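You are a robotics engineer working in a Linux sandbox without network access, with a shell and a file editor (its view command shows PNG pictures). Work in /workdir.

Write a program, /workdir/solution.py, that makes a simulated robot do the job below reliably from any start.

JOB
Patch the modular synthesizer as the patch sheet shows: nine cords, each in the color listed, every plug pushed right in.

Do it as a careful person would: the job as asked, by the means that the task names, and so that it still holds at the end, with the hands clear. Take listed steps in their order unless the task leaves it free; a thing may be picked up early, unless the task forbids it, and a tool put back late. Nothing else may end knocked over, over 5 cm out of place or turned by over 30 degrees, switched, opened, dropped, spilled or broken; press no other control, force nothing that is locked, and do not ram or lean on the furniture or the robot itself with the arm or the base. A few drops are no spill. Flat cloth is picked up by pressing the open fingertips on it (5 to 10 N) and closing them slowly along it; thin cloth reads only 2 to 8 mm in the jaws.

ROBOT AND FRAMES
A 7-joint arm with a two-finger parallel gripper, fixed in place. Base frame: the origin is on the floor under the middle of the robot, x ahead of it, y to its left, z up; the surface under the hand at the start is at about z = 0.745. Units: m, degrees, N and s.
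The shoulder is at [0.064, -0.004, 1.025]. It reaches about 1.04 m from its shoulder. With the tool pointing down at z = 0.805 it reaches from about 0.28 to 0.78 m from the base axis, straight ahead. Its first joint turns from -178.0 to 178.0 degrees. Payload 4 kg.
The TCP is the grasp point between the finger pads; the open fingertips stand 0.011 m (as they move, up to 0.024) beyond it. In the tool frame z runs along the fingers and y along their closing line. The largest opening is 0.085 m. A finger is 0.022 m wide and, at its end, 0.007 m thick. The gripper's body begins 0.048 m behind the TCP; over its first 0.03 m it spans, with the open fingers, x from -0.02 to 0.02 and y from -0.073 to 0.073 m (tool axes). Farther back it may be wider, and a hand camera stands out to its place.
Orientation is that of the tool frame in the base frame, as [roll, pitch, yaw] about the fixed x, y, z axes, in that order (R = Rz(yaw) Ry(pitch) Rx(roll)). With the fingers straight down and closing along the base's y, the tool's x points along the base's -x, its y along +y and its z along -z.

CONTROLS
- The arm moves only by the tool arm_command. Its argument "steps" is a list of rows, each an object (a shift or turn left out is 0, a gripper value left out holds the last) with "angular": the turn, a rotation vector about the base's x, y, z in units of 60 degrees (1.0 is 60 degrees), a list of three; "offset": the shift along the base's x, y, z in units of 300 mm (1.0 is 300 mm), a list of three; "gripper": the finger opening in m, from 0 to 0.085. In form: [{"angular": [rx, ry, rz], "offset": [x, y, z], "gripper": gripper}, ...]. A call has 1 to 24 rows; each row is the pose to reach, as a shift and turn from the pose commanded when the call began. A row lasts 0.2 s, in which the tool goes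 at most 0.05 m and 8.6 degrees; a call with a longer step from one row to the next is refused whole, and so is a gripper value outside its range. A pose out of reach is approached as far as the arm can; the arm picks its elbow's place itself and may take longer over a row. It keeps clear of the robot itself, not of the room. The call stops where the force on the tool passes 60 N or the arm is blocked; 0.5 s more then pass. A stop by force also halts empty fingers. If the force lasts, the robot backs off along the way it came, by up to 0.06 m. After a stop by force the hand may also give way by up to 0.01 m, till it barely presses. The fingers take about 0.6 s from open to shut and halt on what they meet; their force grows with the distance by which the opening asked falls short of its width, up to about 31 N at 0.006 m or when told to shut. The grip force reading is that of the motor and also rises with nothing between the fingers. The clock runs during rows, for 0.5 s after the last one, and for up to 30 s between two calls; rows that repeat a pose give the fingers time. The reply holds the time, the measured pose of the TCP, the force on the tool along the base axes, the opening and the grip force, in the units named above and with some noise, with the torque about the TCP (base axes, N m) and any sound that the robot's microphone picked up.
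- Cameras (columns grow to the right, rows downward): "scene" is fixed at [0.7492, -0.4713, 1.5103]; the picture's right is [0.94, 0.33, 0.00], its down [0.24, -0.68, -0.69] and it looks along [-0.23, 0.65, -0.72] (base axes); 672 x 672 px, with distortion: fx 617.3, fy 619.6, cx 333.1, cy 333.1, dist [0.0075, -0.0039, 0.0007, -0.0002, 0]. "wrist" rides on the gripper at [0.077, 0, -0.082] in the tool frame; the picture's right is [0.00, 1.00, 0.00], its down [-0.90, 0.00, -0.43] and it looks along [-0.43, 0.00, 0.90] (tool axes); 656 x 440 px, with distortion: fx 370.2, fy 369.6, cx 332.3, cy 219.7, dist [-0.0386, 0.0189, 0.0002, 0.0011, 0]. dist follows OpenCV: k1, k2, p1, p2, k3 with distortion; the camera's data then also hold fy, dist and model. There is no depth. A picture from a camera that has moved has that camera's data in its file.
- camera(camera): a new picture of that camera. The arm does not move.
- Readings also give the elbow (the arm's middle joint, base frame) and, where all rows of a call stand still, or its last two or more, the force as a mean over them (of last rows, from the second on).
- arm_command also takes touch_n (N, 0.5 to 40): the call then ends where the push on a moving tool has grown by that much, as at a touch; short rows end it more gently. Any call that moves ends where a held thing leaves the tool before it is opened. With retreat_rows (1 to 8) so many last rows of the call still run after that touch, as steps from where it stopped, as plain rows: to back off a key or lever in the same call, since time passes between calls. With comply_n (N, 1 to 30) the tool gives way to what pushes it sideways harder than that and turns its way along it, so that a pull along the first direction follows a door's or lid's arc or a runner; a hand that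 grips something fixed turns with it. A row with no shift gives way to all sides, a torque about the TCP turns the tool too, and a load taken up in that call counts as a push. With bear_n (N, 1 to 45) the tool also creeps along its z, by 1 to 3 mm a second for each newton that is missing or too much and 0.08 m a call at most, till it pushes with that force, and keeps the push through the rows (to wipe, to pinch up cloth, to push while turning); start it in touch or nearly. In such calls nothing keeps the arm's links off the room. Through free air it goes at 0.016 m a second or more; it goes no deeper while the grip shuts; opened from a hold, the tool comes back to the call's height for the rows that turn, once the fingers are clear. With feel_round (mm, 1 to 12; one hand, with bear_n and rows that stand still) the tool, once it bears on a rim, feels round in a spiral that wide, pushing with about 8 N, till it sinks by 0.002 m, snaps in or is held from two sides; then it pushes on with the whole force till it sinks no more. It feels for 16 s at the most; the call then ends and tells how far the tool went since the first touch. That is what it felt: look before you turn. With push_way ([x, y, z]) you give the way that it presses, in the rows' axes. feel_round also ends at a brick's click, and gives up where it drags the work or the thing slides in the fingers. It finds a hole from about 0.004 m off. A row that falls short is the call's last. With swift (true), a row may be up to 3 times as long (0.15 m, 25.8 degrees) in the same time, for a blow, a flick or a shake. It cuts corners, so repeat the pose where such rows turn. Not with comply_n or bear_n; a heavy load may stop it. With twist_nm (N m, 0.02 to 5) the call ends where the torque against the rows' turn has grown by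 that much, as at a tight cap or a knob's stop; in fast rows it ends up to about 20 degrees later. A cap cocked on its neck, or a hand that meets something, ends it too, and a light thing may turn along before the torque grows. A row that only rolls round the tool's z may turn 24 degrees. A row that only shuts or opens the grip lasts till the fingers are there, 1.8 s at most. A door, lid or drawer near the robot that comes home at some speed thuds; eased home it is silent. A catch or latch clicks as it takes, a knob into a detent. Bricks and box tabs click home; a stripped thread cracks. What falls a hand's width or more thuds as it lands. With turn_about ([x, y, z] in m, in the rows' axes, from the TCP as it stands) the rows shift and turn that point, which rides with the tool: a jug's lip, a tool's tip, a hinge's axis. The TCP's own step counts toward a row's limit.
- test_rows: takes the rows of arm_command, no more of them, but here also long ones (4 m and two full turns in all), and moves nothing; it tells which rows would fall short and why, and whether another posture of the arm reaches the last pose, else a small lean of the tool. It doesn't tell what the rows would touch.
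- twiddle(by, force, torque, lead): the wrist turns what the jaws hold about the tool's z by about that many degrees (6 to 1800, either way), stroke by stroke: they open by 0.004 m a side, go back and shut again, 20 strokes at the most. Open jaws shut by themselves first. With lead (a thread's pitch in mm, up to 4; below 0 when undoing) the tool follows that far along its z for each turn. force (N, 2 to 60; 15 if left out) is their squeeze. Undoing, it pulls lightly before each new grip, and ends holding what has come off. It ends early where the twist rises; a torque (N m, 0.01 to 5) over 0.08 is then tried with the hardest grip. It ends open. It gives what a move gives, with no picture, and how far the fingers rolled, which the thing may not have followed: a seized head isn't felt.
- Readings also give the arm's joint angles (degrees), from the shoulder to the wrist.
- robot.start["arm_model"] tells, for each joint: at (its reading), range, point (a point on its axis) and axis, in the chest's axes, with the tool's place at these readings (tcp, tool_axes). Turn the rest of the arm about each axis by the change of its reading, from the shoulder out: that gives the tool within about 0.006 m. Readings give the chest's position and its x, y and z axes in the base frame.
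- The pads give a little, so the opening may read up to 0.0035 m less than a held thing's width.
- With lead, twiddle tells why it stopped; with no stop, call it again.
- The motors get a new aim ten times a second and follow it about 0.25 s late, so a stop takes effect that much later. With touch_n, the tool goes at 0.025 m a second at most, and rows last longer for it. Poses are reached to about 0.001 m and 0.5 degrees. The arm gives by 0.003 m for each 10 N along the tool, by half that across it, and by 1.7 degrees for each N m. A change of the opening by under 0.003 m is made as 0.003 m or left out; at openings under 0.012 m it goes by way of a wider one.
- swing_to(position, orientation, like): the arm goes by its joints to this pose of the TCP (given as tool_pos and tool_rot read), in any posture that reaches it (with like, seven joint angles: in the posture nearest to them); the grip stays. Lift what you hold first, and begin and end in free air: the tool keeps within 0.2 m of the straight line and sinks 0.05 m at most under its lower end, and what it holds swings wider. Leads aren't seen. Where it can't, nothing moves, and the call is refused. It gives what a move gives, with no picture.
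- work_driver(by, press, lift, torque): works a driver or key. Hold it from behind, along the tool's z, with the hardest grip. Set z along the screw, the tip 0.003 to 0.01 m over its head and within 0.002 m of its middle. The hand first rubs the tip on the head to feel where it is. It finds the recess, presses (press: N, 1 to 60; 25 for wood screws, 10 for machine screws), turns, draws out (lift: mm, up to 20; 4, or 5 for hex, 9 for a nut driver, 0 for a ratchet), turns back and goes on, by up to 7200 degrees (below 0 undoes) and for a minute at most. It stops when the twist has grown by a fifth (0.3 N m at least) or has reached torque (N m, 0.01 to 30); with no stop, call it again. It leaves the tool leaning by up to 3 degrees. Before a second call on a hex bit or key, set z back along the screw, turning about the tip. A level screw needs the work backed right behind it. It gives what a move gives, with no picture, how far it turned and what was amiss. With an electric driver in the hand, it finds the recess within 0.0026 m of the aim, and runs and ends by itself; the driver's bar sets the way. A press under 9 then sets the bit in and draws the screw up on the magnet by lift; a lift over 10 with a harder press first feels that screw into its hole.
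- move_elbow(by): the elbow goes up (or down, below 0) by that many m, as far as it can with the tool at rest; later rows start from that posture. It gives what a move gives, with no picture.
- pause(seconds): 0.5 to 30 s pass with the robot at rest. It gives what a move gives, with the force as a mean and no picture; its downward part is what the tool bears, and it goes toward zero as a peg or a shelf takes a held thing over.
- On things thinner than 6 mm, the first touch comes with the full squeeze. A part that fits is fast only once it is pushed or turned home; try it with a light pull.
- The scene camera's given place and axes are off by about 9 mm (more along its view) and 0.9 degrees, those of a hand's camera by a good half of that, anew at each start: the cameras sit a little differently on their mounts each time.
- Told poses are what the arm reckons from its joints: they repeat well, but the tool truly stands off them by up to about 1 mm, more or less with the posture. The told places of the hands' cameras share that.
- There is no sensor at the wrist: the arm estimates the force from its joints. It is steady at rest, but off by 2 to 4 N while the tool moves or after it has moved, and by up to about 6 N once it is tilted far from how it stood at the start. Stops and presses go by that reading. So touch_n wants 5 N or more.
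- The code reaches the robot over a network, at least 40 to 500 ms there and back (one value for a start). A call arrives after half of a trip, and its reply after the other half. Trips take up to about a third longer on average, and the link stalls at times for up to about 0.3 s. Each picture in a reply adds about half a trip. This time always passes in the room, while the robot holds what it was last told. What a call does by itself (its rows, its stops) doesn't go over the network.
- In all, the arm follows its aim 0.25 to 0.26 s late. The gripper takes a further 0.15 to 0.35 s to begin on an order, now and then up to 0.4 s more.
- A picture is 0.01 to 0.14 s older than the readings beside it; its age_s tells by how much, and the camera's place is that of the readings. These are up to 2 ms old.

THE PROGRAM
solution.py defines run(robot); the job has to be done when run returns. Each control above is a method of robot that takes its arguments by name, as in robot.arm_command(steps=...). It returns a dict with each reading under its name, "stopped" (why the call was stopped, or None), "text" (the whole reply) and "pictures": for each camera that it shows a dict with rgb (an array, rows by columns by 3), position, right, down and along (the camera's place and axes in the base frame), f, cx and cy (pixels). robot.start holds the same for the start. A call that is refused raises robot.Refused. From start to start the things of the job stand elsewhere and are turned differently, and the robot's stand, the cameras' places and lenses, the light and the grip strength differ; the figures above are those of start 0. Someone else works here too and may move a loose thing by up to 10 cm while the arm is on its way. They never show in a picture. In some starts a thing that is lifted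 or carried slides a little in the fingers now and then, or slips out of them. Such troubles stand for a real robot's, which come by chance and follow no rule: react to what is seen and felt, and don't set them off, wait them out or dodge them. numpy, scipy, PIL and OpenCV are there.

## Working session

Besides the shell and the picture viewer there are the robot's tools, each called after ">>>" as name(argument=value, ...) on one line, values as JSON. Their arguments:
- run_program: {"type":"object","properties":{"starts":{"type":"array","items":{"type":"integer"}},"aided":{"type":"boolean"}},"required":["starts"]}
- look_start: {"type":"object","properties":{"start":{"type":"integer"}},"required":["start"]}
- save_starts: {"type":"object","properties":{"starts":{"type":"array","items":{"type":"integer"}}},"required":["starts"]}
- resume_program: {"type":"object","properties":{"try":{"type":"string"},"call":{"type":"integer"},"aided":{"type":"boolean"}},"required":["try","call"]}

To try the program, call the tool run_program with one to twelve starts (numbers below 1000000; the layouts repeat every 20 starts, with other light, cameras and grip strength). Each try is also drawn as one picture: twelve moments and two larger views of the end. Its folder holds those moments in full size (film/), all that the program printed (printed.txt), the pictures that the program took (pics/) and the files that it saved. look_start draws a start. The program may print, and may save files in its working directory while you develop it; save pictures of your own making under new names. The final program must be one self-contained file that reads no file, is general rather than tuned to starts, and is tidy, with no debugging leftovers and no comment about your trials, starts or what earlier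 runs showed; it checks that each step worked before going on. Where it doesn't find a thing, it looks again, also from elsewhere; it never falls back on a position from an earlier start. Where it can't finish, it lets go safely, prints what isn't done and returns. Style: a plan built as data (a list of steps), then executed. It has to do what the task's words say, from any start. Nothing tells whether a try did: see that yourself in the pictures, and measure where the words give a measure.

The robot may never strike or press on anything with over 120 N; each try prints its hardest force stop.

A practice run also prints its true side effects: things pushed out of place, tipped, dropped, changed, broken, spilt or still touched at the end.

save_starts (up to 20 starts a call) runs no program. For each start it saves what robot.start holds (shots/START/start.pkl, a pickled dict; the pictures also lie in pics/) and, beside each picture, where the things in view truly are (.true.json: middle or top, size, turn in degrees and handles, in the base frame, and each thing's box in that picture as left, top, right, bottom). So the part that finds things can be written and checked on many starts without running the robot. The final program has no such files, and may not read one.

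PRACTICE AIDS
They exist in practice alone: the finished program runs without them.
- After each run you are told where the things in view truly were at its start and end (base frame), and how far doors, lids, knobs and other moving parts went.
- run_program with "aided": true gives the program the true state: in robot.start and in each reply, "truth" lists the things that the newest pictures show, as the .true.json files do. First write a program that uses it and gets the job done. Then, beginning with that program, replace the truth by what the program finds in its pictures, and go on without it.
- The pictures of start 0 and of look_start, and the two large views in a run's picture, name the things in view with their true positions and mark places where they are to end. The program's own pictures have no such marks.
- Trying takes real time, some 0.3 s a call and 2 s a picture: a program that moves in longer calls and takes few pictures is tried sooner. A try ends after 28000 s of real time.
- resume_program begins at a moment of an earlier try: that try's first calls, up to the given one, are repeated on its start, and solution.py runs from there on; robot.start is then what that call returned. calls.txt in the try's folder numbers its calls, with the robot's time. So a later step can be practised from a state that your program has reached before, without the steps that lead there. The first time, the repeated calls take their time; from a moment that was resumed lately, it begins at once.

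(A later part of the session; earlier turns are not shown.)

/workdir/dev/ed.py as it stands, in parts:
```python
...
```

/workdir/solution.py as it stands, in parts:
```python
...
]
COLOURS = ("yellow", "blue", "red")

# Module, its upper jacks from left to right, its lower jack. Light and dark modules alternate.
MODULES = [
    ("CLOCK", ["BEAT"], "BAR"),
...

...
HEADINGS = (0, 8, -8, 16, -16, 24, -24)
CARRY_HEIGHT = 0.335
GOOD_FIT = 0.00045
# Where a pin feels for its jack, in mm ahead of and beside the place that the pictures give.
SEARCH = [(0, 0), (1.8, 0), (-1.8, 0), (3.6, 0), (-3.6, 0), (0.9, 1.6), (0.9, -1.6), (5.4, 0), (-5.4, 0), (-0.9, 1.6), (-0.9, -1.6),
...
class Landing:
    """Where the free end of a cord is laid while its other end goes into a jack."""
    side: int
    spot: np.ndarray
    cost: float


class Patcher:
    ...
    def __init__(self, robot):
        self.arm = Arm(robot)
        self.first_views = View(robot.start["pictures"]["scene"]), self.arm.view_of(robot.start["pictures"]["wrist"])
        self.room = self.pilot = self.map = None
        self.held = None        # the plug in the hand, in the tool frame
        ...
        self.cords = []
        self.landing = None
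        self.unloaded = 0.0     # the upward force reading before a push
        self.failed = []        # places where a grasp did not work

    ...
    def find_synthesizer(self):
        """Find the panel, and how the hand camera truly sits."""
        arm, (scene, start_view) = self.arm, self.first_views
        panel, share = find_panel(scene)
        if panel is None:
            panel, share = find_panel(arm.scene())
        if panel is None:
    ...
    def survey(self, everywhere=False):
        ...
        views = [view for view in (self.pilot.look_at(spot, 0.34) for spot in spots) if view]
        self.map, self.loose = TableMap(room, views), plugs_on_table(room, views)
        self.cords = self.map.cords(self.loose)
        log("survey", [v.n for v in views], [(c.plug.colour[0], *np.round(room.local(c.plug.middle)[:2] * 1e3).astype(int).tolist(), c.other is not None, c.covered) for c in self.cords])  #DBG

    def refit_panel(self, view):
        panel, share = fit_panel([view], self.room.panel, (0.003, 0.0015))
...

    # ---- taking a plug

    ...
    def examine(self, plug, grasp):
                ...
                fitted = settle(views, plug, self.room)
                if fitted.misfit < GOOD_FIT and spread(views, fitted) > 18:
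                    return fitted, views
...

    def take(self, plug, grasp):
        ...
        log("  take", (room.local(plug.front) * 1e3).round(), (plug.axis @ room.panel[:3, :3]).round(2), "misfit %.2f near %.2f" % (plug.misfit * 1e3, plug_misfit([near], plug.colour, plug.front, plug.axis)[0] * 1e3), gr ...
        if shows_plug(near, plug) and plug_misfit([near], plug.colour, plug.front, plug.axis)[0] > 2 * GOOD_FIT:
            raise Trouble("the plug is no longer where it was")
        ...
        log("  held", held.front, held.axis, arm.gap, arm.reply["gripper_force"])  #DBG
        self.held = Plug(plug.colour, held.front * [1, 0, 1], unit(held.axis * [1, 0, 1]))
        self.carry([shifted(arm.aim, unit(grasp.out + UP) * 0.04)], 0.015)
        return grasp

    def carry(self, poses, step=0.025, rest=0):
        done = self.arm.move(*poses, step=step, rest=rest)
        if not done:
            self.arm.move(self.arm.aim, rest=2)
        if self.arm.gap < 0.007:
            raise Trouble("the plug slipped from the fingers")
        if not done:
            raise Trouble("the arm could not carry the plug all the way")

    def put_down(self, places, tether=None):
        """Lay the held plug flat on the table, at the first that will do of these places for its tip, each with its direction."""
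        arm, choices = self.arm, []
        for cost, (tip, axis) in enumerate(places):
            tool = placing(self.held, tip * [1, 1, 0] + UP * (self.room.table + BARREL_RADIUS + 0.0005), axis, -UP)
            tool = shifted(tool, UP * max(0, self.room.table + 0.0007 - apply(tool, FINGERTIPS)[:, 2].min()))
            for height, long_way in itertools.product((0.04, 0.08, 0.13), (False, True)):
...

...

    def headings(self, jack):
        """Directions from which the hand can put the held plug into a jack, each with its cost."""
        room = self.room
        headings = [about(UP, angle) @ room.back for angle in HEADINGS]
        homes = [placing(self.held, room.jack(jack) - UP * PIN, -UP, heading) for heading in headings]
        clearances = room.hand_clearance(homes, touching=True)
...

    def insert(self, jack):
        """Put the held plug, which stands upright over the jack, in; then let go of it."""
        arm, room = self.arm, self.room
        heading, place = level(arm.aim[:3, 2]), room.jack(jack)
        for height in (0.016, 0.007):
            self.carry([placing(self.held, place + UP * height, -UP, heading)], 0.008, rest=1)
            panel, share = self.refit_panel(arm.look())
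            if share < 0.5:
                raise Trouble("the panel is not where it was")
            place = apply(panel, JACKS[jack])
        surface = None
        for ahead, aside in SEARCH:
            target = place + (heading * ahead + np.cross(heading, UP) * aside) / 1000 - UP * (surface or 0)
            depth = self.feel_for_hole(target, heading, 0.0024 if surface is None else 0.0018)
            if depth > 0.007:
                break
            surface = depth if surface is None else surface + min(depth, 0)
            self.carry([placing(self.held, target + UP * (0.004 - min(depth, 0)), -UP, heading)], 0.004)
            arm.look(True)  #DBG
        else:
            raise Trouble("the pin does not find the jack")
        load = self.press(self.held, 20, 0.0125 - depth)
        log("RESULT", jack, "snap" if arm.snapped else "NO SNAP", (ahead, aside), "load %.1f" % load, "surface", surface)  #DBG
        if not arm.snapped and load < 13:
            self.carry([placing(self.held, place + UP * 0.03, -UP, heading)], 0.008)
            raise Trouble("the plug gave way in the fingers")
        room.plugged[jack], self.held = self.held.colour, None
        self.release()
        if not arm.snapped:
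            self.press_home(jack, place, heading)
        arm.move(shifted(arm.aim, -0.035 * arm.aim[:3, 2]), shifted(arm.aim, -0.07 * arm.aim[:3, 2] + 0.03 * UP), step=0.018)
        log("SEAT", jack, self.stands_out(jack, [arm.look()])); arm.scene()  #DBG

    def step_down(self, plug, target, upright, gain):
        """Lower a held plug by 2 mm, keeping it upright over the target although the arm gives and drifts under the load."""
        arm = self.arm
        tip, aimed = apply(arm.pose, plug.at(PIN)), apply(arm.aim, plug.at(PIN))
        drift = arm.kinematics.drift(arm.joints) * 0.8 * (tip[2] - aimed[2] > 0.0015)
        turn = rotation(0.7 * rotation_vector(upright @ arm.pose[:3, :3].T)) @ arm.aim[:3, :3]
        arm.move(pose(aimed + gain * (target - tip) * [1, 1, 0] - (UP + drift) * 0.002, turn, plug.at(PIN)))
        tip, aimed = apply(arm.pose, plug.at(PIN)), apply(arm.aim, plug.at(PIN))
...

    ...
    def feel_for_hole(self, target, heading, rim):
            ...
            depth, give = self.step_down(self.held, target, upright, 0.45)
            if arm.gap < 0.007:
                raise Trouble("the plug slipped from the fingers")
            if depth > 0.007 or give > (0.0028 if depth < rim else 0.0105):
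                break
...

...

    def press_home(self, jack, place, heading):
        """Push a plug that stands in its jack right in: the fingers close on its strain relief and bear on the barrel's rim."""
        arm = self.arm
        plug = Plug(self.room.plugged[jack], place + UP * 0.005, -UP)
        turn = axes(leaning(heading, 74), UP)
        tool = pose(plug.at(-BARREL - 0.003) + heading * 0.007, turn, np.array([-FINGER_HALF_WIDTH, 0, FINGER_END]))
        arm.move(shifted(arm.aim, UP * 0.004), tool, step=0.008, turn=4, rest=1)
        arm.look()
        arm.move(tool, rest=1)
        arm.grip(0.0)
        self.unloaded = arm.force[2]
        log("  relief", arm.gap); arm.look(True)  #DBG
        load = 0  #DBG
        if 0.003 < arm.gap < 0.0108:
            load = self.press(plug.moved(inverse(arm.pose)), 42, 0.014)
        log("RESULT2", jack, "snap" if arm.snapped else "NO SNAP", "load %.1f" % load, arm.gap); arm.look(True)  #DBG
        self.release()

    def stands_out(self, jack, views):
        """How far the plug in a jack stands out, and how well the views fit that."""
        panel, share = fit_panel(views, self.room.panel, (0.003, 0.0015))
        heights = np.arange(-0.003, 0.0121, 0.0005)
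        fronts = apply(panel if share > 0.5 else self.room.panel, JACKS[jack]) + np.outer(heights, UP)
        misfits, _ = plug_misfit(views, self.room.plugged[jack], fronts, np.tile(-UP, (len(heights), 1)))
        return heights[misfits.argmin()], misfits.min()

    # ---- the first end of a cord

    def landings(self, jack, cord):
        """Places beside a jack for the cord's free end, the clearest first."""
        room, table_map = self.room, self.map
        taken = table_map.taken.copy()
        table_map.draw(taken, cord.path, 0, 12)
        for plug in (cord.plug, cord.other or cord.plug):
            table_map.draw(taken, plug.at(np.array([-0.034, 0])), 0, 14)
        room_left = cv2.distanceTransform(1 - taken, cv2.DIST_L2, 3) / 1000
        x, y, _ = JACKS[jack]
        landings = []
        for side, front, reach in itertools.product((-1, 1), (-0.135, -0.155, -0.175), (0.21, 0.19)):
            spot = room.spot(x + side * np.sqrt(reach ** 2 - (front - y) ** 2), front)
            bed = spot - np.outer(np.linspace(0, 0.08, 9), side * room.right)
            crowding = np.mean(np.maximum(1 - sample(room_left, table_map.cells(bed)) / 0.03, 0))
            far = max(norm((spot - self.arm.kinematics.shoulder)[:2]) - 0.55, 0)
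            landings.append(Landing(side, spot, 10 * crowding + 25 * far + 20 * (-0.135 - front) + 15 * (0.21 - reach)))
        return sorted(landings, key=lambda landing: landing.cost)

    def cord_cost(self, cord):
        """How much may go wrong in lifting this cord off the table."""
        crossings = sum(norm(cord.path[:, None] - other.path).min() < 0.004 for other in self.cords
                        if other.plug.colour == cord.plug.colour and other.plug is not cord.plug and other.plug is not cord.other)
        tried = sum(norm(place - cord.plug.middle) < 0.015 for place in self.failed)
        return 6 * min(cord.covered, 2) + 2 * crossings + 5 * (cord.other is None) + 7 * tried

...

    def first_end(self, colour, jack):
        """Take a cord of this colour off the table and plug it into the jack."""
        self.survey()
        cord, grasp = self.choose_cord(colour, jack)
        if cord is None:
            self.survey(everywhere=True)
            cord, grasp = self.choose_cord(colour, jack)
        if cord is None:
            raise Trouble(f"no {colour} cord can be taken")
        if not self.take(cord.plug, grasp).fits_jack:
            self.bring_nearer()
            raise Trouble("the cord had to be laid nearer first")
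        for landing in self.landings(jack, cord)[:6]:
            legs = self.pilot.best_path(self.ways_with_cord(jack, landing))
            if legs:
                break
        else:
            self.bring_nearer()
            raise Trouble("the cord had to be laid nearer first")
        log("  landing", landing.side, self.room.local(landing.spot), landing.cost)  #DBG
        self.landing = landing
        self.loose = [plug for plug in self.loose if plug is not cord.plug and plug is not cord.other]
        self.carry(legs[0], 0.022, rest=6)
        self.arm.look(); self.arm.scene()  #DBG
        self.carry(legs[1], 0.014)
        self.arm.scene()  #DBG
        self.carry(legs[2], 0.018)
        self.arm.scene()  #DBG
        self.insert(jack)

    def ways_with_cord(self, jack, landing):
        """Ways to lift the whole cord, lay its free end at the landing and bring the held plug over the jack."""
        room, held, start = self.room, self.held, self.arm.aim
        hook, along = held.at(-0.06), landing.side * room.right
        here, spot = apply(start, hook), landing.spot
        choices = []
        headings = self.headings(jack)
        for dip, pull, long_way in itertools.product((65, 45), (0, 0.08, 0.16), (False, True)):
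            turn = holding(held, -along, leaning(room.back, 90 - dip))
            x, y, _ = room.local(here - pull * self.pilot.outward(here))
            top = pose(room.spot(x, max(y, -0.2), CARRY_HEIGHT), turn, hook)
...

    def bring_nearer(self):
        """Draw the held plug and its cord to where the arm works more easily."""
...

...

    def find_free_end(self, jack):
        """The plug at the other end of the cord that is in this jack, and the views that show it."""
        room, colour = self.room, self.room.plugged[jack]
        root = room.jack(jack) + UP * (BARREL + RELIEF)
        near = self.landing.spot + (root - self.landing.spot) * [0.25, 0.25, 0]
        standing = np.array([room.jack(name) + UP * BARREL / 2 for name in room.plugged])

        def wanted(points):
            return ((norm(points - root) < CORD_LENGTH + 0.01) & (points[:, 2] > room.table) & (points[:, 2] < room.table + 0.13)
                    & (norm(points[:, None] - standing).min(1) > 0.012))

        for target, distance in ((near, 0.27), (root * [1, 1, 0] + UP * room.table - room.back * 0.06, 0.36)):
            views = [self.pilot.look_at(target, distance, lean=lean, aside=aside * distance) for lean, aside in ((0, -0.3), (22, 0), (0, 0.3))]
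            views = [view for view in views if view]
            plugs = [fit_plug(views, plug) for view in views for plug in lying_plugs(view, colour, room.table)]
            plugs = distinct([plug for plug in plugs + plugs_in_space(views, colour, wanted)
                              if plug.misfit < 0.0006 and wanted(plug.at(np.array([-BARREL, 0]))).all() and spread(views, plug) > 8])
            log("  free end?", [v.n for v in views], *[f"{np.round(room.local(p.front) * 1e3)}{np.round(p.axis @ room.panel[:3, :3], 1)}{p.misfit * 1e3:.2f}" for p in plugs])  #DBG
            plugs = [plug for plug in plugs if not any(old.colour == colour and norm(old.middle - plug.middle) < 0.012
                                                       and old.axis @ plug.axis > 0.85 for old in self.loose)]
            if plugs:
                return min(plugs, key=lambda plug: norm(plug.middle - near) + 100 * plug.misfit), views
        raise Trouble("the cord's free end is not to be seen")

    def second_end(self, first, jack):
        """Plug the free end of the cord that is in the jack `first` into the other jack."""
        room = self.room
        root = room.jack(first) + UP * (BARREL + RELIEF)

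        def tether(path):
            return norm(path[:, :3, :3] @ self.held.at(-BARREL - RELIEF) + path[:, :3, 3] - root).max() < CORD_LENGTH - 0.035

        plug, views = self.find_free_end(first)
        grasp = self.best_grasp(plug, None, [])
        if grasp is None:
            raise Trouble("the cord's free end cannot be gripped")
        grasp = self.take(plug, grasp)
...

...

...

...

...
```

View /workdir/v/a.png

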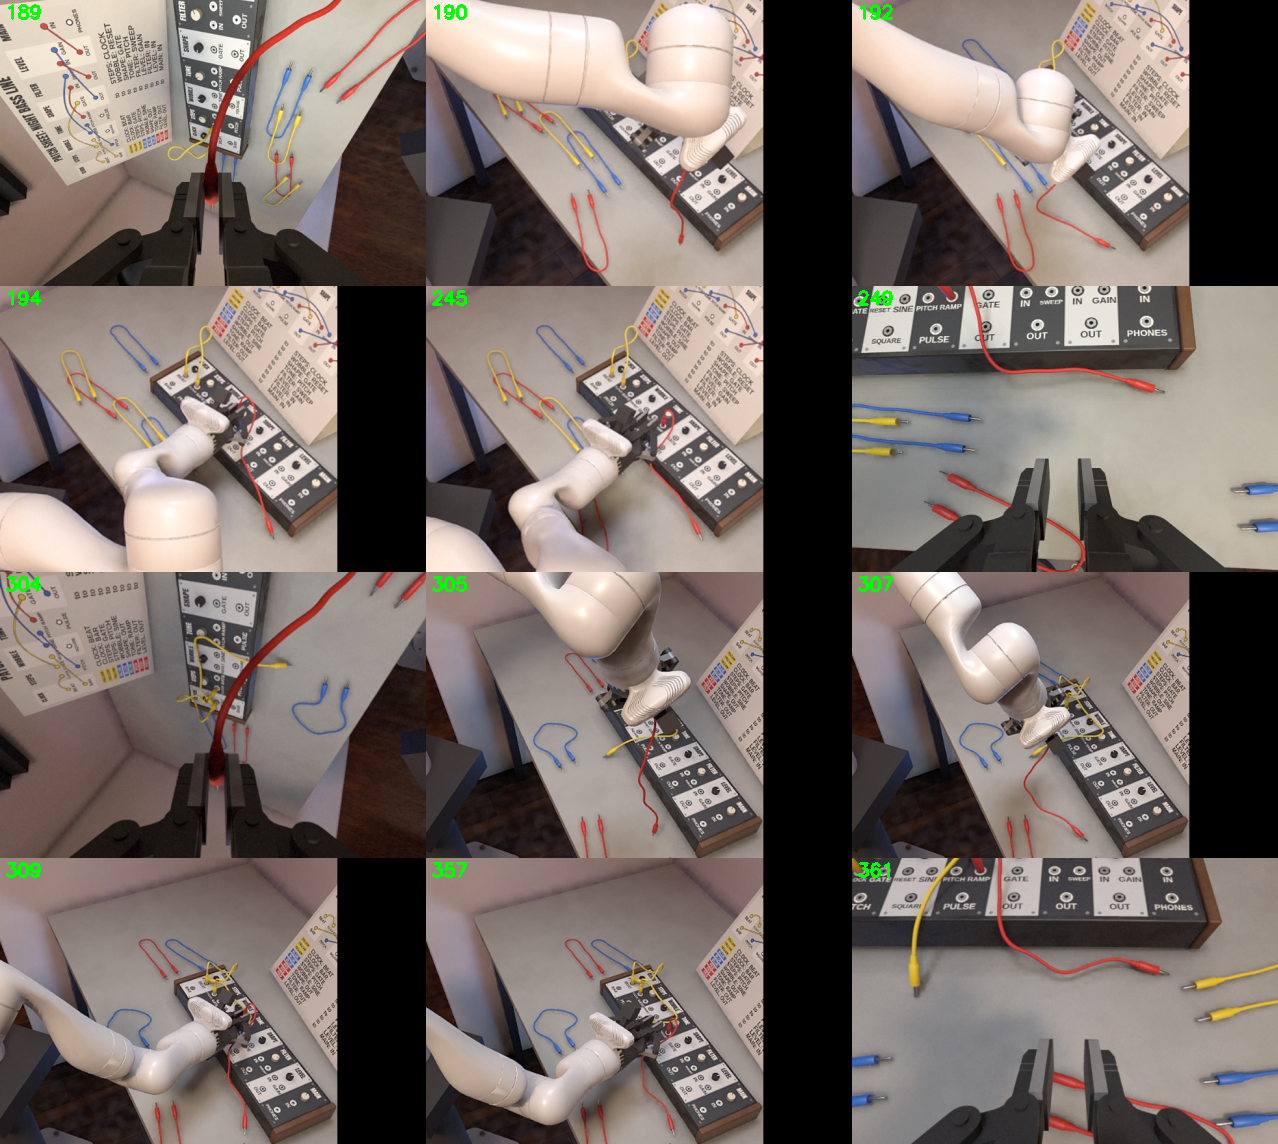

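```bash
cd /workdir; for s in 0 7; do ls runs/014_start$s/d | grep "s.png" | awk -F. '{print $1}' | tr '\n' ' '; echo; done; grep -E "  path " runs/014_start{0,3,7,14}/log.txt | cut -d/ -f2- | tr '\n' ' '
```

```text
0036s 0038s 0040s 0070s 0091s 0093s 0117s 0143s 0145s 0147s 0178s 0197s 0199s 0231s 0259s 0261s 0263s 0291s 0306s 0323s 0348s 0350s 0379s 
0034s 0036s 0038s 0080s 0099s 0101s 0129s 0156s 0158s 0160s 0212s 0225s 0246s 0248s 0300s 0328s 0330s 0332s 0386s 0406s 0408s 0445s 
014_start0/log.txt:  path 8 3.9463 5.6612 014_start0/log.txt:  path 0 1.4275 29.1496 014_start0/log.txt:  path 0 0.9369 11.1893 014_start0/log.txt:  path 0 0.0 31.7231 014_start0/log.txt:  path 0 0.0 31.4868 014_start0/log.txt:  path 0 1.9661 35.4234 014_start3/log.txt:  path 6 5.2869 4.1394 014_start3/log.txt:  path 3 1.3934 13.8197 014_start3/log.txt:  path 0 0.4 20.2443 014_start3/log.txt:  path 3 1.4264 13.7207 014_start3/log.txt:  path 8 0.6667 15.9622 014_start3/log.txt:  path 5 3.1098 10.6707 014_start7/log.txt:  path 0 0.0 15.2915 014_start7/log.txt:  path 0 0.0 34.9545 014_start7/log.txt:  path 7 0.5 24.0857 014_start7/log.txt:  path 0 0.0 48.0989 014_start7/log.txt:  path 0 0.0 25.3721 014_start7/log.txt:  path 32 2.7932 20.0566 014_start14/log.txt:  path 35 5.3759 5.1322 014_start14/log.txt:  path 4 1.4655 12.6035 014_start14/log.txt:  path 3 1.3333 18.5231 
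```

```bash
cd /workdir; CROP=100,90,560,480 python dev/m.py 14 7 4 0.48 156 158 160 216 328 330 332 390; cp v/a.png v/b.png; CROP=100,90,560,480 python dev/m.py 14 0 4 0.48 36 38 40 76 143 145 147 182 259 261 263 295; python -c "
import cv2,numpy as np
cv2.imwrite('v/a.png',np.vstack([cv2.imread('v/b.png'),cv2.imread('v/a.png')]))"
```

```text
(no output)
```

View /workdir/v/a.png

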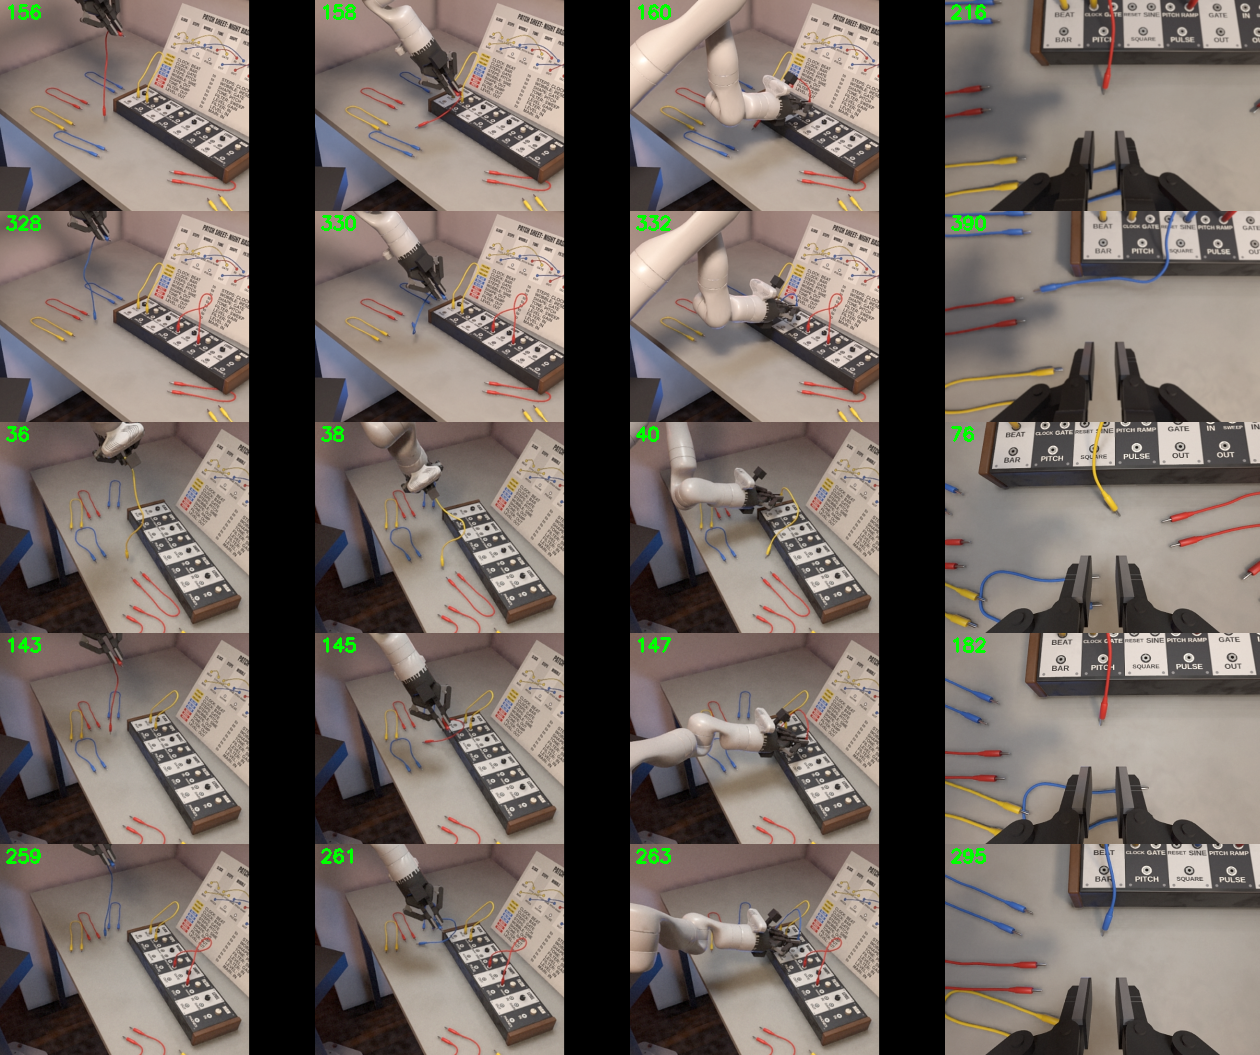

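```bash
cd /workdir/dev; cat L.py | head -40; cat > t15.py <<'E'
from L import *
import re,pickle
import solution as S
for s,n,col in ((14,190,'red'),(3,305,'red'),(7,156,'red'),(7,328,'blue'),(7,34,'yellow'),(0,36,'yellow'),(0,143,'red'),(0,259,'blue')):
    d=f'/workdir/runs/014_start{s}'; st=pickle.load(open(f'/workdir/shots/{s}/start.pkl','rb'))
    v0=S.View(st['pictures']['scene']); pic=dict(st['pictures']['scene']); pic['rgb']=cv2.imread(f'{d}/d/{n:04d}s.png')[:,:,::-1].copy(); v=S.View(pic)
    n2=int([f for f in sorted(os.listdir(d+'/d')) if f.endswith('s.png') and int(f[:4])>n][0][:4]); pic['rgb']=cv2.imread(f'{d}/d/{n2:04d}s.png')[:,:,::-1].copy(); v2=S.View(pic)
    log=open(d+'/log.txt').read()
    cal=np.array([float(x) for x in re.search(r'calibrated \[([^\]]*)\]',log).group(1).split()]); P=S.panel_pose(cal); room=S.Room(P)
    Ps,_=S.find_panel(v0)
    m=v.masks[col]&~cv2.dilate(v2.masks[col],S.disc(2)); k,lab,stt,_=cv2.connectedComponentsWithStats(cv2.dilate(m,S.disc(3))); b=1+stt[1:,4].argmax(); ys,xs=np.nonzero((lab==b)&(m>0)); px=np.array([[xs[ys.argmax()],ys.max()]],float)
    r=v.rays(px)[0]; tool=pickle.load(open(f'{d}/d/{n-1:04d}.pkl','rb'))['pose']
    out=[]
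    for h in (0.02,0.04,0.06):
        p=v.place+r*(Ps[2,3]-0.0508+h-v.place[2])/r[2]; out.append((S.apply(S.inverse(Ps),p)[:2]*1e3).round())
    print(s,n,'pinch',(room.local(S.apply(tool,S.PINCH))*1e3+[0,0,51]).round(),'tip',*out)
E
python t15.py
```

```text
import sys,glob,pickle,json,os,time
import numpy as np, cv2
src=''.join(open(f).read() for f in sorted(glob.glob('/workdir/src/*.py')))
exec(compile(src,'all','exec'),globals())
np.set_printoptions(precision=4,suppress=True,linewidth=200)
def log(*a): print(*[np.round(x, 4) if isinstance(x, (np.ndarray, float)) else x for x in a])
def rundir(r,s=None): return glob.glob(f'/workdir/runs/{int(r):03d}_start{"*" if s is None else s}')[0]
def load(d,n,corr=None):
    m=pickle.load(open(f'{d}/d/{n:04d}.pkl','rb')); pic=dict(m['pic']); pic['rgb']=cv2.imread(f'{d}/d/{n:04d}.png')[:,:,::-1].copy()
    v=View(pic,m['gap']); v.meta=m; v.n=n
    v.tm=m['mount'] if 'mount' in m else inverse(m['tool'])@v.told
    return v.mount_on_hand(v.tm,m['corr'] if corr is None else corr)
def views(d,corr=None): return [load(d,int(os.path.basename(f)[:4]),corr) for f in sorted(glob.glob(f'{d}/d/*.pkl'))]
def tile(ims,cols,sc=1,out='/workdir/v/a.png'):
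    ims=[cv2.resize(im,None,fx=sc,fy=sc,interpolation=cv2.INTER_AREA if sc<1 else cv2.INTER_CUBIC) if sc!=1 else im for im in ims]
    H=max(i.shape[0] for i in ims); W=max(i.shape[1] for i in ims)
    ims=[cv2.copyMakeBorder(i,0,H-i.shape[0],0,W-i.shape[1],0) for i in ims]
    while len(ims)%cols: ims.append(ims[0]*0)
    cv2.imwrite(out,np.vstack([np.hstack(ims[i:i+cols]) for i in range(0,len(ims),cols)]))
def bgr(v,g=0.8): return (255*(v.rgb[:,:,::-1]/255.)**g).astype('uint8').copy()
def ip(p,k=1): return tuple(int(round(float(x))) for x in np.clip((np.asarray(p)+0.5)*k-0.5,-5000,5000))
def draw_plug(im,v,p,k=1,col=(0,255,0),txt=True):
    a,b=v.project(p.at(np.array([-BARREL,PIN])))
    for q in v.project(outline(p.front,p.axis,v.place)): cv2.circle(im,ip(q,k),1 if k>1 else 0,col,-1)
    cv2.line(im,ip(a,k),ip(b,k),col,1); cv2.circle(im,ip(b,k),2,col,-1)
    if txt: cv2.putText(im,'%.2f'%(p.misfit*1e3),ip(b+[3,0],k),0,.35,(255,255,255),1)
def truth(s):
    out=[]
    for f in glob.glob(f'/workdir/shots/{s%20}/pics/*.true.json'):
        out+=json.load(open(f))["things"]
    return out
def zoom(v,centre,half,k,plugs=(),colour=None,g=0.8):
    x,y=np.round(v.project(centre)).astype(int); hx,hy=half if isinstance(half,tuple) else (half,half); x=int(np.clip(x,hx,v.rgb.shape[1]-hx)); y=int(np.clip(y,hy,v.rgb.shape[0]-hy))
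    im=cv2.resize(bgr(v,g)[y-hy:y+hy,x-hx:x+hx],None,fx=k,fy=k,interpolation=cv2.INTER_CUBIC); o=np.array([x-hx,y-hy])
    if colour:
        f=cv2.resize(v.field(colour)[y-hy:y+hy,x-hx:x+hx],None,fx=k,fy=k,interpolation=cv2.INTER_LINEAR)
        cs,_=cv2.findContours((f>0).astype('uint8'),cv2.RETR_LIST,cv2.CHAIN_APPROX_NONE); cv2.drawContours(im,cs,-1,(255,255,0),1)
    for p in plugs:
        for q in v.project(outline(p.front,p.axis,v.place)): cv2.circle(im,ip(q-o,k),2,(0,255,0),-1)
        cv2.circle(im,ip(v.project(p.at(PIN))-o,k),3,(0,255,255),1)
14 190 pinch [ 102. -137.  339.] tip [ 179. -115.] [ 184. -123.] [ 189. -132.]
3 305 pinch [  75. -137.  339.] tip [ 149. -119.] [ 158. -127.] [ 167. -134.]
7 156 pinch [-130. -136.  338.] tip [-216. -121.] [-192. -140.] [-168. -158.]
7 328 pinch [-184. -137.  338.] tip [-411.  -18.] [-382.  -39.] [-354.  -60.]
7 34 pinch [ -72. -138.  338.] tip [-168.   51.] [-145.   28.] [-122.    6.]
0 36 pinch [ -74. -137.  339.] tip [ -64. -143.] [ -47. -150.] [ -29. -157.]
0 143 pinch [-130. -137.  339.] tip [-357.  -80.] [-332.  -89.] [-306.  -97.]
0 259 pinch [-183. -137.  339.] tip [-724.   59.] [-689.   46.] [-653.   34.]
```

```bash
cd /workdir/dev; cp -r ../src ../src_014; cat > p1.py <<'E'
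from ed import *
# ---- thresholds
sub('GOOD_FIT = 0.00045\n','GOOD_FIT, FAIR_FIT, NO_FIT = 0.0005, 0.0008, 0.0014\n')
sub("if fitted.misfit < GOOD_FIT and spread(views, fitted) > 18:","if fitted.misfit < (GOOD_FIT if len(views) < 3 else FAIR_FIT) and spread(views, fitted) > 18:")
sub("plug.front, plug.axis)[0] > 2 * GOOD_FIT:","plug.front, plug.axis)[0] > NO_FIT:")
cut('''        self.first_views = View(robot.start''','''        self.room = self.pilot''','')
cut('''        arm, (scene, start_view) = self.arm''','''        if panel is None:
            raise Trouble("the synthesizer is not''','''        arm = self.arm
        start_view = arm.look()
        panel, share = find_panel(arm.scene())
''')
sub('''        self.landing = None
''','''        self.cord = None        # the one in work
        self.landing = None
        self.trail = []         # poses that the held plug has come through
        self.dropped = None     # where a plug was lost
''')
# ---- panel watch
cut('''    def refit_panel(self, view):''','''    # ---- taking a plug''','''    def panel_in(self, view):
        """The panel's pose as this view gives it."""
        panel, share = fit_panel([view], self.room.panel, (0.003, 0.0015))
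        log("  panel moved", (panel[:3, 3] - self.room.panel[:3, 3]) * 1e3, share)  #DBG
        if share < 0.4:
            raise Trouble("the panel is not where it was")
        return panel

    def follow_panel(self, views):
        """Find the panel anew if it has been moved."""
        if fit_panel(views, self.room.panel, (0.003, 0.0015))[1] < 0.5:
            panel, share = max((find_panel(view) for view in views), key=lambda fit: fit[1])
            log("PANEL anew", share, None if panel is None else panel_numbers(panel))  #DBG
            if share > 0.6:
                self.room.panel = fit_panel(views, panel, (0.003, 0.0015))[0]

    def search(self, colour, target, distance, wanted):
        """Plugs of a colour that are loose around a place, in any attitude."""
        room = self.room
        standing = np.array([room.jack(name) + UP * BARREL / 2 for name in room.plugged] + [np.zeros(3)])

        def possible(points):
            heights = points[:, 2] - room.table
            return wanted(points) & (heights > 0) & (heights < 0.16) & (norm(points[:, None] - standing).min(1) > 0.012)

        views = [self.pilot.look_at(target, distance, lean=lean, aside=aside * distance) for lean, aside in ((0, -0.3), (22, 0), (0, 0.3))]
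        views = [view for view in views if view]
        plugs = [fit_plug(views, plug) for view in views for plug in lying_plugs(view, colour, room.table)]
        plugs = distinct([plug for plug in plugs + plugs_in_space(views, colour, possible)
                          if plug.misfit < 0.0006 and possible(plug.at(np.array([-BARREL, 0]))).all() and spread(views, plug) > 8])
        log("  search", [v.n for v in views], *[f"{np.round(room.local(p.front) * 1e3)}{np.round(p.axis @ room.panel[:3, :3], 1)}{p.misfit * 1e3:.2f}" for p in plugs])  #DBG
        return plugs

    def lay_there(self, plug):
        """Whether this plug is one of those that lay on the table at the last survey."""
        return any(old.colour == plug.colour and norm(old.middle - plug.middle) < 0.012 and old.axis @ plug.axis > 0.85 for old in self.loose)

''')
sub('''        self.map, self.loose = TableMap(room, views), plugs_on_table(room, views)
''','''        self.follow_panel(views)
        self.map, self.loose = TableMap(room, views), plugs_on_table(room, views)
''')
sub('''        self.held = Plug(plug.colour, held.front * [1, 0, 1], unit(held.axis * [1, 0, 1]))
''','''        self.held = Plug(plug.colour, held.front * [1, 0, 1], unit(held.axis * [1, 0, 1]))
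        self.trail = [shifted(arm.aim, UP * 0.004)]
''')
cut('''    def carry(self, poses, step=0.025, rest=0):''','''    def put_down''','''    def carry(self, poses, step=0.025, rest=0):
        done = self.arm.move(*poses, step=step, rest=rest)
        if not done:
            self.arm.move(self.arm.aim, rest=2)
        self.check_grip()
        if not done:
            raise Trouble("the arm could not carry the plug all the way")
        self.trail += poses

    def check_grip(self):
        if self.arm.gap < 0.007:
            self.dropped = apply(self.arm.pose, PINCH)
            raise Trouble("the plug slipped from the fingers")

''')
cut('''    def insert(self, jack):''','''    def step_down''','''    def insert(self, jack):
        """Put the held plug, which stands upright over the jack, in; then let go of it."""
        arm, room = self.arm, self.room
        heading, place = level(arm.aim[:3, 2]), room.jack(jack)
        for height in (0.016, 0.007):
            self.carry([placing(self.held, place + UP * height, -UP, heading)], 0.008, rest=1)
            place = apply(self.panel_in(arm.look()), JACKS[jack])
        surface = None
        for ahead, aside in SEARCH:
            target = place + (heading * ahead + np.cross(heading, UP) * aside) / 1000 - UP * (surface or 0)
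            depth = self.feel_for_hole(target, heading, 0.0024 if surface is None else 0.0018)
            if depth > 0.007:
                break
            surface = depth if surface is None else surface + min(depth, 0)
            self.carry([placing(self.held, target + UP * (0.004 - min(depth, 0)), -UP, heading)], 0.004)
            arm.look(True)  #DBG
        else:
            raise Trouble("the pin does not find the jack")
        load = self.press(self.held, 20, PIN + 0.0012 - depth)
        log("RESULT", jack, "snap" if arm.snapped else "NO SNAP", (ahead, aside), "load %.1f" % load, "surface", surface)  #DBG
        room.plugged[jack], self.held = self.held.colour, None
        self.release()
        there = arm.snapped or self.press_home(jack, place, heading)
        self.back_off()
        arm.look(); arm.scene()  #DBG
        if not there:
            del room.plugged[jack]
            self.dropped = place
            raise Trouble("the plug does not stand in the jack")

    def back_off(self):
        aim = self.arm.aim
        self.arm.move(shifted(aim, -0.035 * aim[:3, 2]), shifted(aim, -0.07 * aim[:3, 2] + 0.03 * UP), step=0.018)

''')
sub('''            if arm.gap < 0.007:
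                raise Trouble("the plug slipped from the fingers")
            if depth > 0.007 or''','''            self.check_grip()
            if depth > 0.007 or''')
cut('''    def press_home(self, jack, place, heading):''','''    # ---- the first end''','''    def press_home(self, jack, place, heading):
        """Push a plug right in with the fingers closed on its strain relief, so that they bear on the barrel's rim.

        Tells whether a plug stood in the jack.
        """
        arm, turn, there = self.arm, axes(leaning(heading, 74), UP), False
        for standing_out in (0.003, 0.0065, 0.0):
            plug = Plug(self.room.plugged[jack], place + UP * standing_out, -UP)
            tool = pose(plug.at(-BARREL - 0.002) + heading * 0.007, turn, np.array([-FINGER_HALF_WIDTH, 0, FINGER_END]))
            arm.move(shifted(arm.aim, UP * 0.004), tool, step=0.008, turn=4, rest=1)
            arm.look()
            arm.move(tool, rest=1)
            arm.grip(0.0)
            self.unloaded, gap, load = arm.force[2], arm.gap, 0.0
            log("  relief", arm.gap); arm.look(True)  #DBG
            if 0.003 < gap < 0.008:
                load = self.press(plug.moved(inverse(arm.pose)), 42, 0.012)
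            log("RESULT2", jack, "snap" if arm.snapped else "NO SNAP", "load %.1f" % load, gap, arm.gap); arm.look(True)  #DBG
            self.release()
            there |= gap > 0.003
            if arm.snapped or load > 42:
                return True
        return there

    def unplug(self, jack):
        """Pull the plug out of a jack, and keep hold of it."""
        arm, room = self.arm, self.room
        colour = room.plugged.pop(jack)
        try:
            grasp = Grasp(-room.back, 68, 1, 0)
            plug = Plug(colour, room.jack(jack), -UP)
            held = plug.moved(inverse(grasp.tool(plug, 0.0065)))
            headings = [heading for _, heading in sorted(self.headings(held, jack), key=lambda item: item[0])]
        finally:
            room.plugged[jack] = colour
        homes = [placing(held, plug.at(PIN), -UP, heading) for heading in headings]
        ways = [(home, heading) for home, heading in zip(homes, headings) if arm.kinematics.postures([home])[1][0] > 4]
        if not ways:
            raise Trouble("the plug cannot be reached to be pulled out")
        home, heading = ways[0]
        self.pilot.travel(shifted(home, -0.04 * home[:3, 2] + 0.01 * UP), OPENING)
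        place = apply(self.panel_in(arm.look()), JACKS[jack])
        arm.move(placing(held, place - UP * PIN, -UP, heading), step=0.01, rest=1)
        arm.grip(0.0)
        rest, low = arm.force[2], arm.pose[2, 3]
        for _ in range(25):
            self.step_down(held, place, holding(held, -UP, heading), 0.45, -1)
            if arm.gap < 0.007 or arm.pose[2, 3] - low > PIN + 0.003 or rest - arm.force[2] > 30:
                break
            if rest - arm.force[2] > 8:
                self.wiggle()
        log("UNPLUG", jack, arm.gap, arm.pose[2, 3] - low); arm.look(True)  #DBG
        if arm.gap < 0.007 or arm.pose[2, 3] - low < PIN:
            self.release()
            arm.snapped = False
            self.press_home(jack, place, heading)
            self.back_off()
            raise Trouble("the plug does not come out")
        del room.plugged[jack]
        self.held, self.trail = held, []
        self.carry([shifted(arm.pose, UP * 0.04)], 0.012)

''')
sub('''    def step_down(self, plug, target, upright, gain):''','''    def step_down(self, plug, target, upright, gain, way=1):''')
sub('''0.8 * (tip[2] - aimed[2] > 0.0015)''','''0.8 * (way * (tip[2] - aimed[2]) > 0.0015)''')
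sub('''- (UP + drift) * 0.002, turn''','''- (UP + drift) * 0.002 * way, turn''')
sub('''    def headings(self, jack):
        """Directions from which the hand can put the held plug''','''    def headings(self, held, jack):
        """Directions from which the hand can put a held plug''')
sub('''homes = [placing(self.held, room.jack(jack) - UP * PIN''','''homes = [placing(held, room.jack(jack) - UP * PIN''')
sub('''        headings = self.headings(jack)
''','''        headings = self.headings(held, jack)
''')
sub('''itertools.product(self.headings(jack), (50, 30)''','''itertools.product(self.headings(held, jack), (50, 30)''')
# ---- landings
sub('''    side: int
    spot: np.ndarray
    cost: float''','''    spot: np.ndarray
    outward: np.ndarray     # from the jack to the spot
    cost: float''')
cut('''        x, y, _ = JACKS[jack]
        landings = []''','''    def cord_cost''','''        x, y, _ = JACKS[jack]
        landings = []
        for side, (front, cost) in itertools.product((-1, 1), ((-0.16, 0), (-0.18, 0.7), (-0.14, 1.0), (-0.12, 1.0))):
            spot = room.spot(x + side * np.sqrt(LAID_REACH ** 2 - (front - y) ** 2), front)
            outward = level(spot - room.jack(jack))
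            if front > -0.13 and abs(room.local(spot)[0]) < CASE_HIGH[0] + 0.09:
                continue
            bed = spot + np.outer(np.linspace(-0.04, 0.03, 8), outward)
            crowding = np.mean(np.maximum(1 - sample(room_left, table_map.cells(bed)) / 0.03, 0))
            far = max(norm((spot - self.arm.kinematics.shoulder)[:2]) - 0.6, 0)
            tried = sum(norm(place - spot) < 0.05 for place in self.failed)
            landings.append(Landing(spot, outward, cost + 6 * crowding + 25 * far + 3 * tried))
        return sorted(landings, key=lambda landing: landing.cost)

''')
sub('''CARRY_HEIGHT = 0.335
''','''CARRY_HEIGHT, LAID_REACH = 0.335, 0.235
''')
cut('''    def first_end(self, colour, jack):''','''    def bring_nearer''','''    def first_end(self, colour, jack):
        """Take a cord of this colour off the table and plug it into the jack."""
        cord, grasp = self.find_dropped_cord(colour)
        self.survey(everywhere=self.dropped is not None)
        self.dropped = None
        if cord is None:
            cord, grasp = self.choose_cord(colour, jack)
        if cord is None:
            self.survey(everywhere=True)
            cord, grasp = self.choose_cord(colour, jack)
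        if cord is None:
            self.dropped = self.room.spot(0, -0.05)
            raise Trouble(f"no {colour} cord can be taken")
        self.cord = cord
        if not (self.take(cord.plug, grasp).fits_jack and self.lay_cord(jack)):
            self.bring_nearer()
            raise Trouble("the cord had to be laid nearer first")
        self.insert(jack)

    def find_dropped_cord(self, colour):
        """A cord that was lost over the synthesizer, and how to grip it."""
        if self.dropped is None or self.room.local(self.dropped)[1] < -0.2:
            return None, None
        x, y, _ = self.room.local(self.dropped)
        plugs = self.search(colour, self.room.spot(x, min(y, -0.08)), 0.36, lambda points: norm(points - self.dropped) < 0.45)
        choices = [(Cord(plug, None, plug.at(np.array([-0.04, 0]))), self.best_grasp(plug, None, [])) for plug in plugs if not self.lay_there(plug)]
        return min((choice for choice in choices if choice[1]), key=lambda choice: choice[1].cost, default=(None, None))

    def lay_cord(self, jack):
        """Lift the held cord, lay its free end out on the table and bring the held plug over the jack; tells whether the arm can."""
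        for landing in self.landings(jack, self.cord):
            legs = self.pilot.best_path(self.ways_with_cord(jack, landing))
            if legs:
                break
        else:
            return False
        log("  landing", self.room.local(landing.spot), landing.cost)  #DBG
        self.landing = landing
        self.loose = [plug for plug in self.loose if norm(self.cord.path[[0, -1]] - plug.at(-BARREL - RELIEF)).min() > 0.012]
        self.carry(legs[0], 0.022, rest=6)
        self.arm.look(); self.arm.scene()  #DBG
        self.carry(legs[1], 0.014)
        self.arm.scene()  #DBG
        self.carry(legs[2], 0.018)
        self.arm.scene()  #DBG
        return True

    def ways_with_cord(self, jack, landing):
        """Ways to lift the whole cord, trail its free end to the landing and bring the held plug over the jack."""
        room, held, start = self.room, self.held, self.arm.aim
        hook, outward = held.at(-0.085), landing.outward
        here, touchdown = apply(start, hook), landing.spot + 0.05 * outward
        headings = self.headings(held, jack)
        choices = []
        for dip, skew, pull, long_way in itertools.product((65, 40), (0, 0.5), (0, 0.08, 0.16), (False, True)):
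            turn = holding(held, -level(outward + skew * room.back), leaning(room.back, 90 - dip))
            x, y, _ = room.local(here - pull * self.pilot.outward(here))
            top = pose(room.spot(x, max(y, -0.2), CARRY_HEIGHT), turn, hook)
            lift = [*turning(start, top, long_way), pose(room.spot(x, np.clip(y, -0.2, -0.15), CARRY_HEIGHT), turn, hook),
                    pose(touchdown + UP * CARRY_HEIGHT, turn, hook)]
            lay = [pose(touchdown + UP * height - outward * back, turn, hook) for height, back in ((0.31, 0.005), (0.27, 0.075), (0.215, 0.135))]
            for cost, heading in headings:
                arrive = [placing(held, room.jack(jack) + UP * height - heading * short, -UP, heading) for height, short in ((0.06, 0.025), (0.03, 0))]
                home = [placing(held, room.jack(jack) - UP * PIN, -UP, heading)]
                choices.append((cost + (65 - dip) / 40 + skew + 12 * pull + 0.5 * long_way, [lift, lay, arrive, home]))
        return choices

''')
cut('''    def find_free_end(self, jack):''','''    def ways_with_free_end''','''    def find_free_end(self, jack):
        """The plug at the other end of the cord that is in this jack, or None."""
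        room = self.room
        root = room.jack(jack) + UP * (BARREL + RELIEF)
        near = self.landing.spot - 0.03 * self.landing.outward if self.dropped is None else self.dropped
        self.dropped = None
        for (x, y, _), distance in ((room.local(near), 0.28), (JACKS[jack] - [0, 0.07, 0], 0.38)):
            plugs = self.search(room.plugged[jack], room.spot(x, min(y, -0.04)), distance, lambda points: norm(points - root) < CORD_LENGTH + 0.01)
            plugs = [plug for plug in plugs if not self.lay_there(plug)]
            if plugs:
                return min(plugs, key=lambda plug: norm(plug.middle - near) + 100 * plug.misfit)
        return None

    def second_end(self, first, jack):
        """Plug the free end of the cord that is in the jack `first` into the other jack."""
        room = self.room
        root = room.jack(first) + UP * (BARREL + RELIEF)

        def tether(path):
            return norm(path[:, :3, :3] @ self.held.at(-BARREL - RELIEF) + path[:, :3, 3] - root).max() < CORD_LENGTH - 0.035

        plug = self.find_free_end(first)
        grasp = plug and sum(norm(place - plug.middle) < 0.02 for place in self.failed) < 3 and self.best_grasp(plug, None, [])
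        if not grasp:
            self.failed.append(self.landing.spot)
            self.unplug(first)
            if not self.lay_cord(first):
                raise Trouble("the arm cannot lay the cord anew")
            self.insert(first)
            raise Trouble("the cord had to be laid anew")
        grasp = self.take(plug, grasp)
        legs = self.pilot.best_path(self.ways_with_free_end(jack), tether) if grasp.fits_jack else None
        if legs is None:
            spot, outward = self.landing.spot, self.landing.outward
            self.put_down([(spot - outward * short, about(UP, turn) @ outward) for short in (0, 0.03) for turn in (0, 25, -25)], tether)
            raise Trouble("the free end had to be laid out anew")
        self.carry(legs[0], 0.02)
        self.arm.look(); self.arm.scene()  #DBG
        self.carry(legs[1], 0.014)
        self.arm.scene()  #DBG
        self.insert(jack)

''')
cut('''    # ---- in between''',None,'''    # ---- the steps of the plan

    def plug_in(self, colour, jack, other):
        """Put one end of the cord that joins two jacks into the first of them."""
        if jack not in self.room.plugged:
            if other in self.room.plugged:
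                self.second_end(other, jack)
            else:
                self.first_end(colour, jack)

    def check_plugs(self):
        """Look whether each plug still stands in its jack."""
        room = self.room
        views = [self.pilot.look_at(room.spot(x, -0.02, CASE_HEIGHT), 0.3, lean=35) for x in (-0.14, 0, 0.14)]
        views = [view for view in views if view]
        gone = []
        for jack, colour in room.plugged.items():
            barrel = room.jack(jack) + np.outer(np.linspace(0.002, 0.022, 9), UP)
            sights = [colour_depth(view, colour, barrel) for view in views]
            shares = [np.mean(depth > 0) for depth, shown in sights if shown.all()]
            log("CHECK", jack, np.round(shares, 2))  #DBG
            if shares and max(shares) < 0.4:
                gone.append(jack)
        for jack in gone:
            del room.plugged[jack]
            self.dropped = room.jack(jack)
        if gone:
            raise Trouble("no plug is seen in " + ", ".join(gone))

    def stand_clear(self):
        self.arm.move(self.pilot.raised(self.arm.aim, 0.28), grip=OPENING)

    def recover(self):
        """Take what the hand holds back the way it came and let go of it; then see whether the panel has been moved."""
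        arm = self.arm
        if self.held is not None and arm.gap > 0.002 and self.trail:
            arm.move(*self.trail[::-1], step=0.018)
            self.dropped = apply(arm.pose, PINCH)
        self.held, self.trail = None, []
        arm.grip(OPENING)
        if self.pilot:
            arm.move(shifted(arm.aim, -0.04 * arm.aim[:3, 2]), self.pilot.raised(shifted(arm.aim, -0.04 * arm.aim[:3, 2]), 0.12))
            view = self.pilot.look_at(self.room.spot(0, -0.07), 0.38)
            if view:
                self.follow_panel([view])


# ---------------------------------------------------------------- the plan

@dataclass
class Step:
    text: str
    skill: object
    arguments: tuple = ()
    attempts: int = 1
    needed: bool = False    # whether the rest depends on it


def make_plan():
    plan = [Step("find the synthesizer", Patcher.find_synthesizer, attempts=3, needed=True)]
    for line, backward in WORK_ORDER:
        colour, *jacks = PATCH_SHEET[line]
        for jack, other in (jacks, jacks[::-1])[::-1 if backward else 1]:
            plan.append(Step(f"put a {colour} plug into {jack}", Patcher.plug_in, (colour, jack, other), attempts=7))
    return plan + [Step("check the plugs", Patcher.check_plugs)]


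def execute(step, patcher, faults):
    """Carry out a step, with a recovery after each attempt that fails; tells whether it worked."""
    for attempt in range(step.attempts):
        log("STEP", step.text, attempt)  #DBG
        try:
            step.skill(patcher, *step.arguments)
            return True
        except faults as fault:
            print(f"{step.text}: {fault}")
            log("TROUBLE", fault); patcher.arm.scene()  #DBG
        try:
            patcher.recover()
        except faults as fault:
            print(f"recovery: {fault}")
            log("TROUBLE recovery", fault)  #DBG
    return False


def run(robot):
    patcher, faults = Patcher(robot), (Trouble, robot.Refused, np.linalg.LinAlgError)
    first, *work = make_plan()
    undone = [first] + work
    if execute(first, patcher, faults):
        for _ in range(2):
            undone = [step for step in work if not execute(step, patcher, faults)]
            if not undone:
                break
        patcher.stand_clear()
    print("not done: " + "; ".join(step.text for step in undone) if undone else "all nine cords are patched")
''')
sub('''COLOURS = ("yellow", "blue", "red")
''','''COLOURS = ("yellow", "blue", "red")
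# Lines of the sheet, and whether their second jack comes first. A plug in the lower row bars the way to the jacks behind it.
WORK_ORDER = [(0, False), (6, False), (4, False), (2, False), (7, True), (1, False), (5, False), (3, False), (8, False)]
''')
sub('''    needed: bool = False    # whether the rest depends on it
''','')
sub(", attempts=3, needed=True)",", attempts=3)")
E
python p1.py && cat > e10.py <<'E'


# test: after the first plug, pull it out and lay the cord anew
_second = Patcher.second_end
def second_end(self, first, jack):
    if first in ("CLOCK: BEAT", "WOBBLE: SINE") and first not in getattr(self, "tested", ()):
        self.tested = getattr(self, "tested", ()) + (first,)
        self.find_free_end(first)
        self.failed.append(self.landing.spot); self.unplug(first)
        if not self.lay_cord(first): raise Trouble("the arm cannot lay the cord anew")
        self.insert(first)
    _second(self, first, jack)
if int(os.getcwd().split('start')[-1].split('_')[0] if 'start' in os.getcwd() else 0) % 2: Patcher.second_end = second_end
E
cd ..; cat src/*.py dev/e10.py > solution.py; python -c "import solution as S; [print(s.text) for s in S.make_plan()]" | head -12; python -m pyflakes solution.py 2>&1 | head
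```

```text
find the synthesizer
put a yellow plug into CLOCK: BEAT
put a yellow plug into STEPS: CLOCK
put a red plug into TONE: RAMP
put a red plug into FILTER: IN
put a blue plug into WOBBLE: SINE
put a blue plug into FILTER: SWEEP
put a yellow plug into STEPS: GATE
put a yellow plug into SHAPE: GATE
put a red plug into LEVEL: IN
put a red plug into FILTER: OUT
put a yellow plug into CLOCK: BAR
python3.13: No module named pyflakes
```

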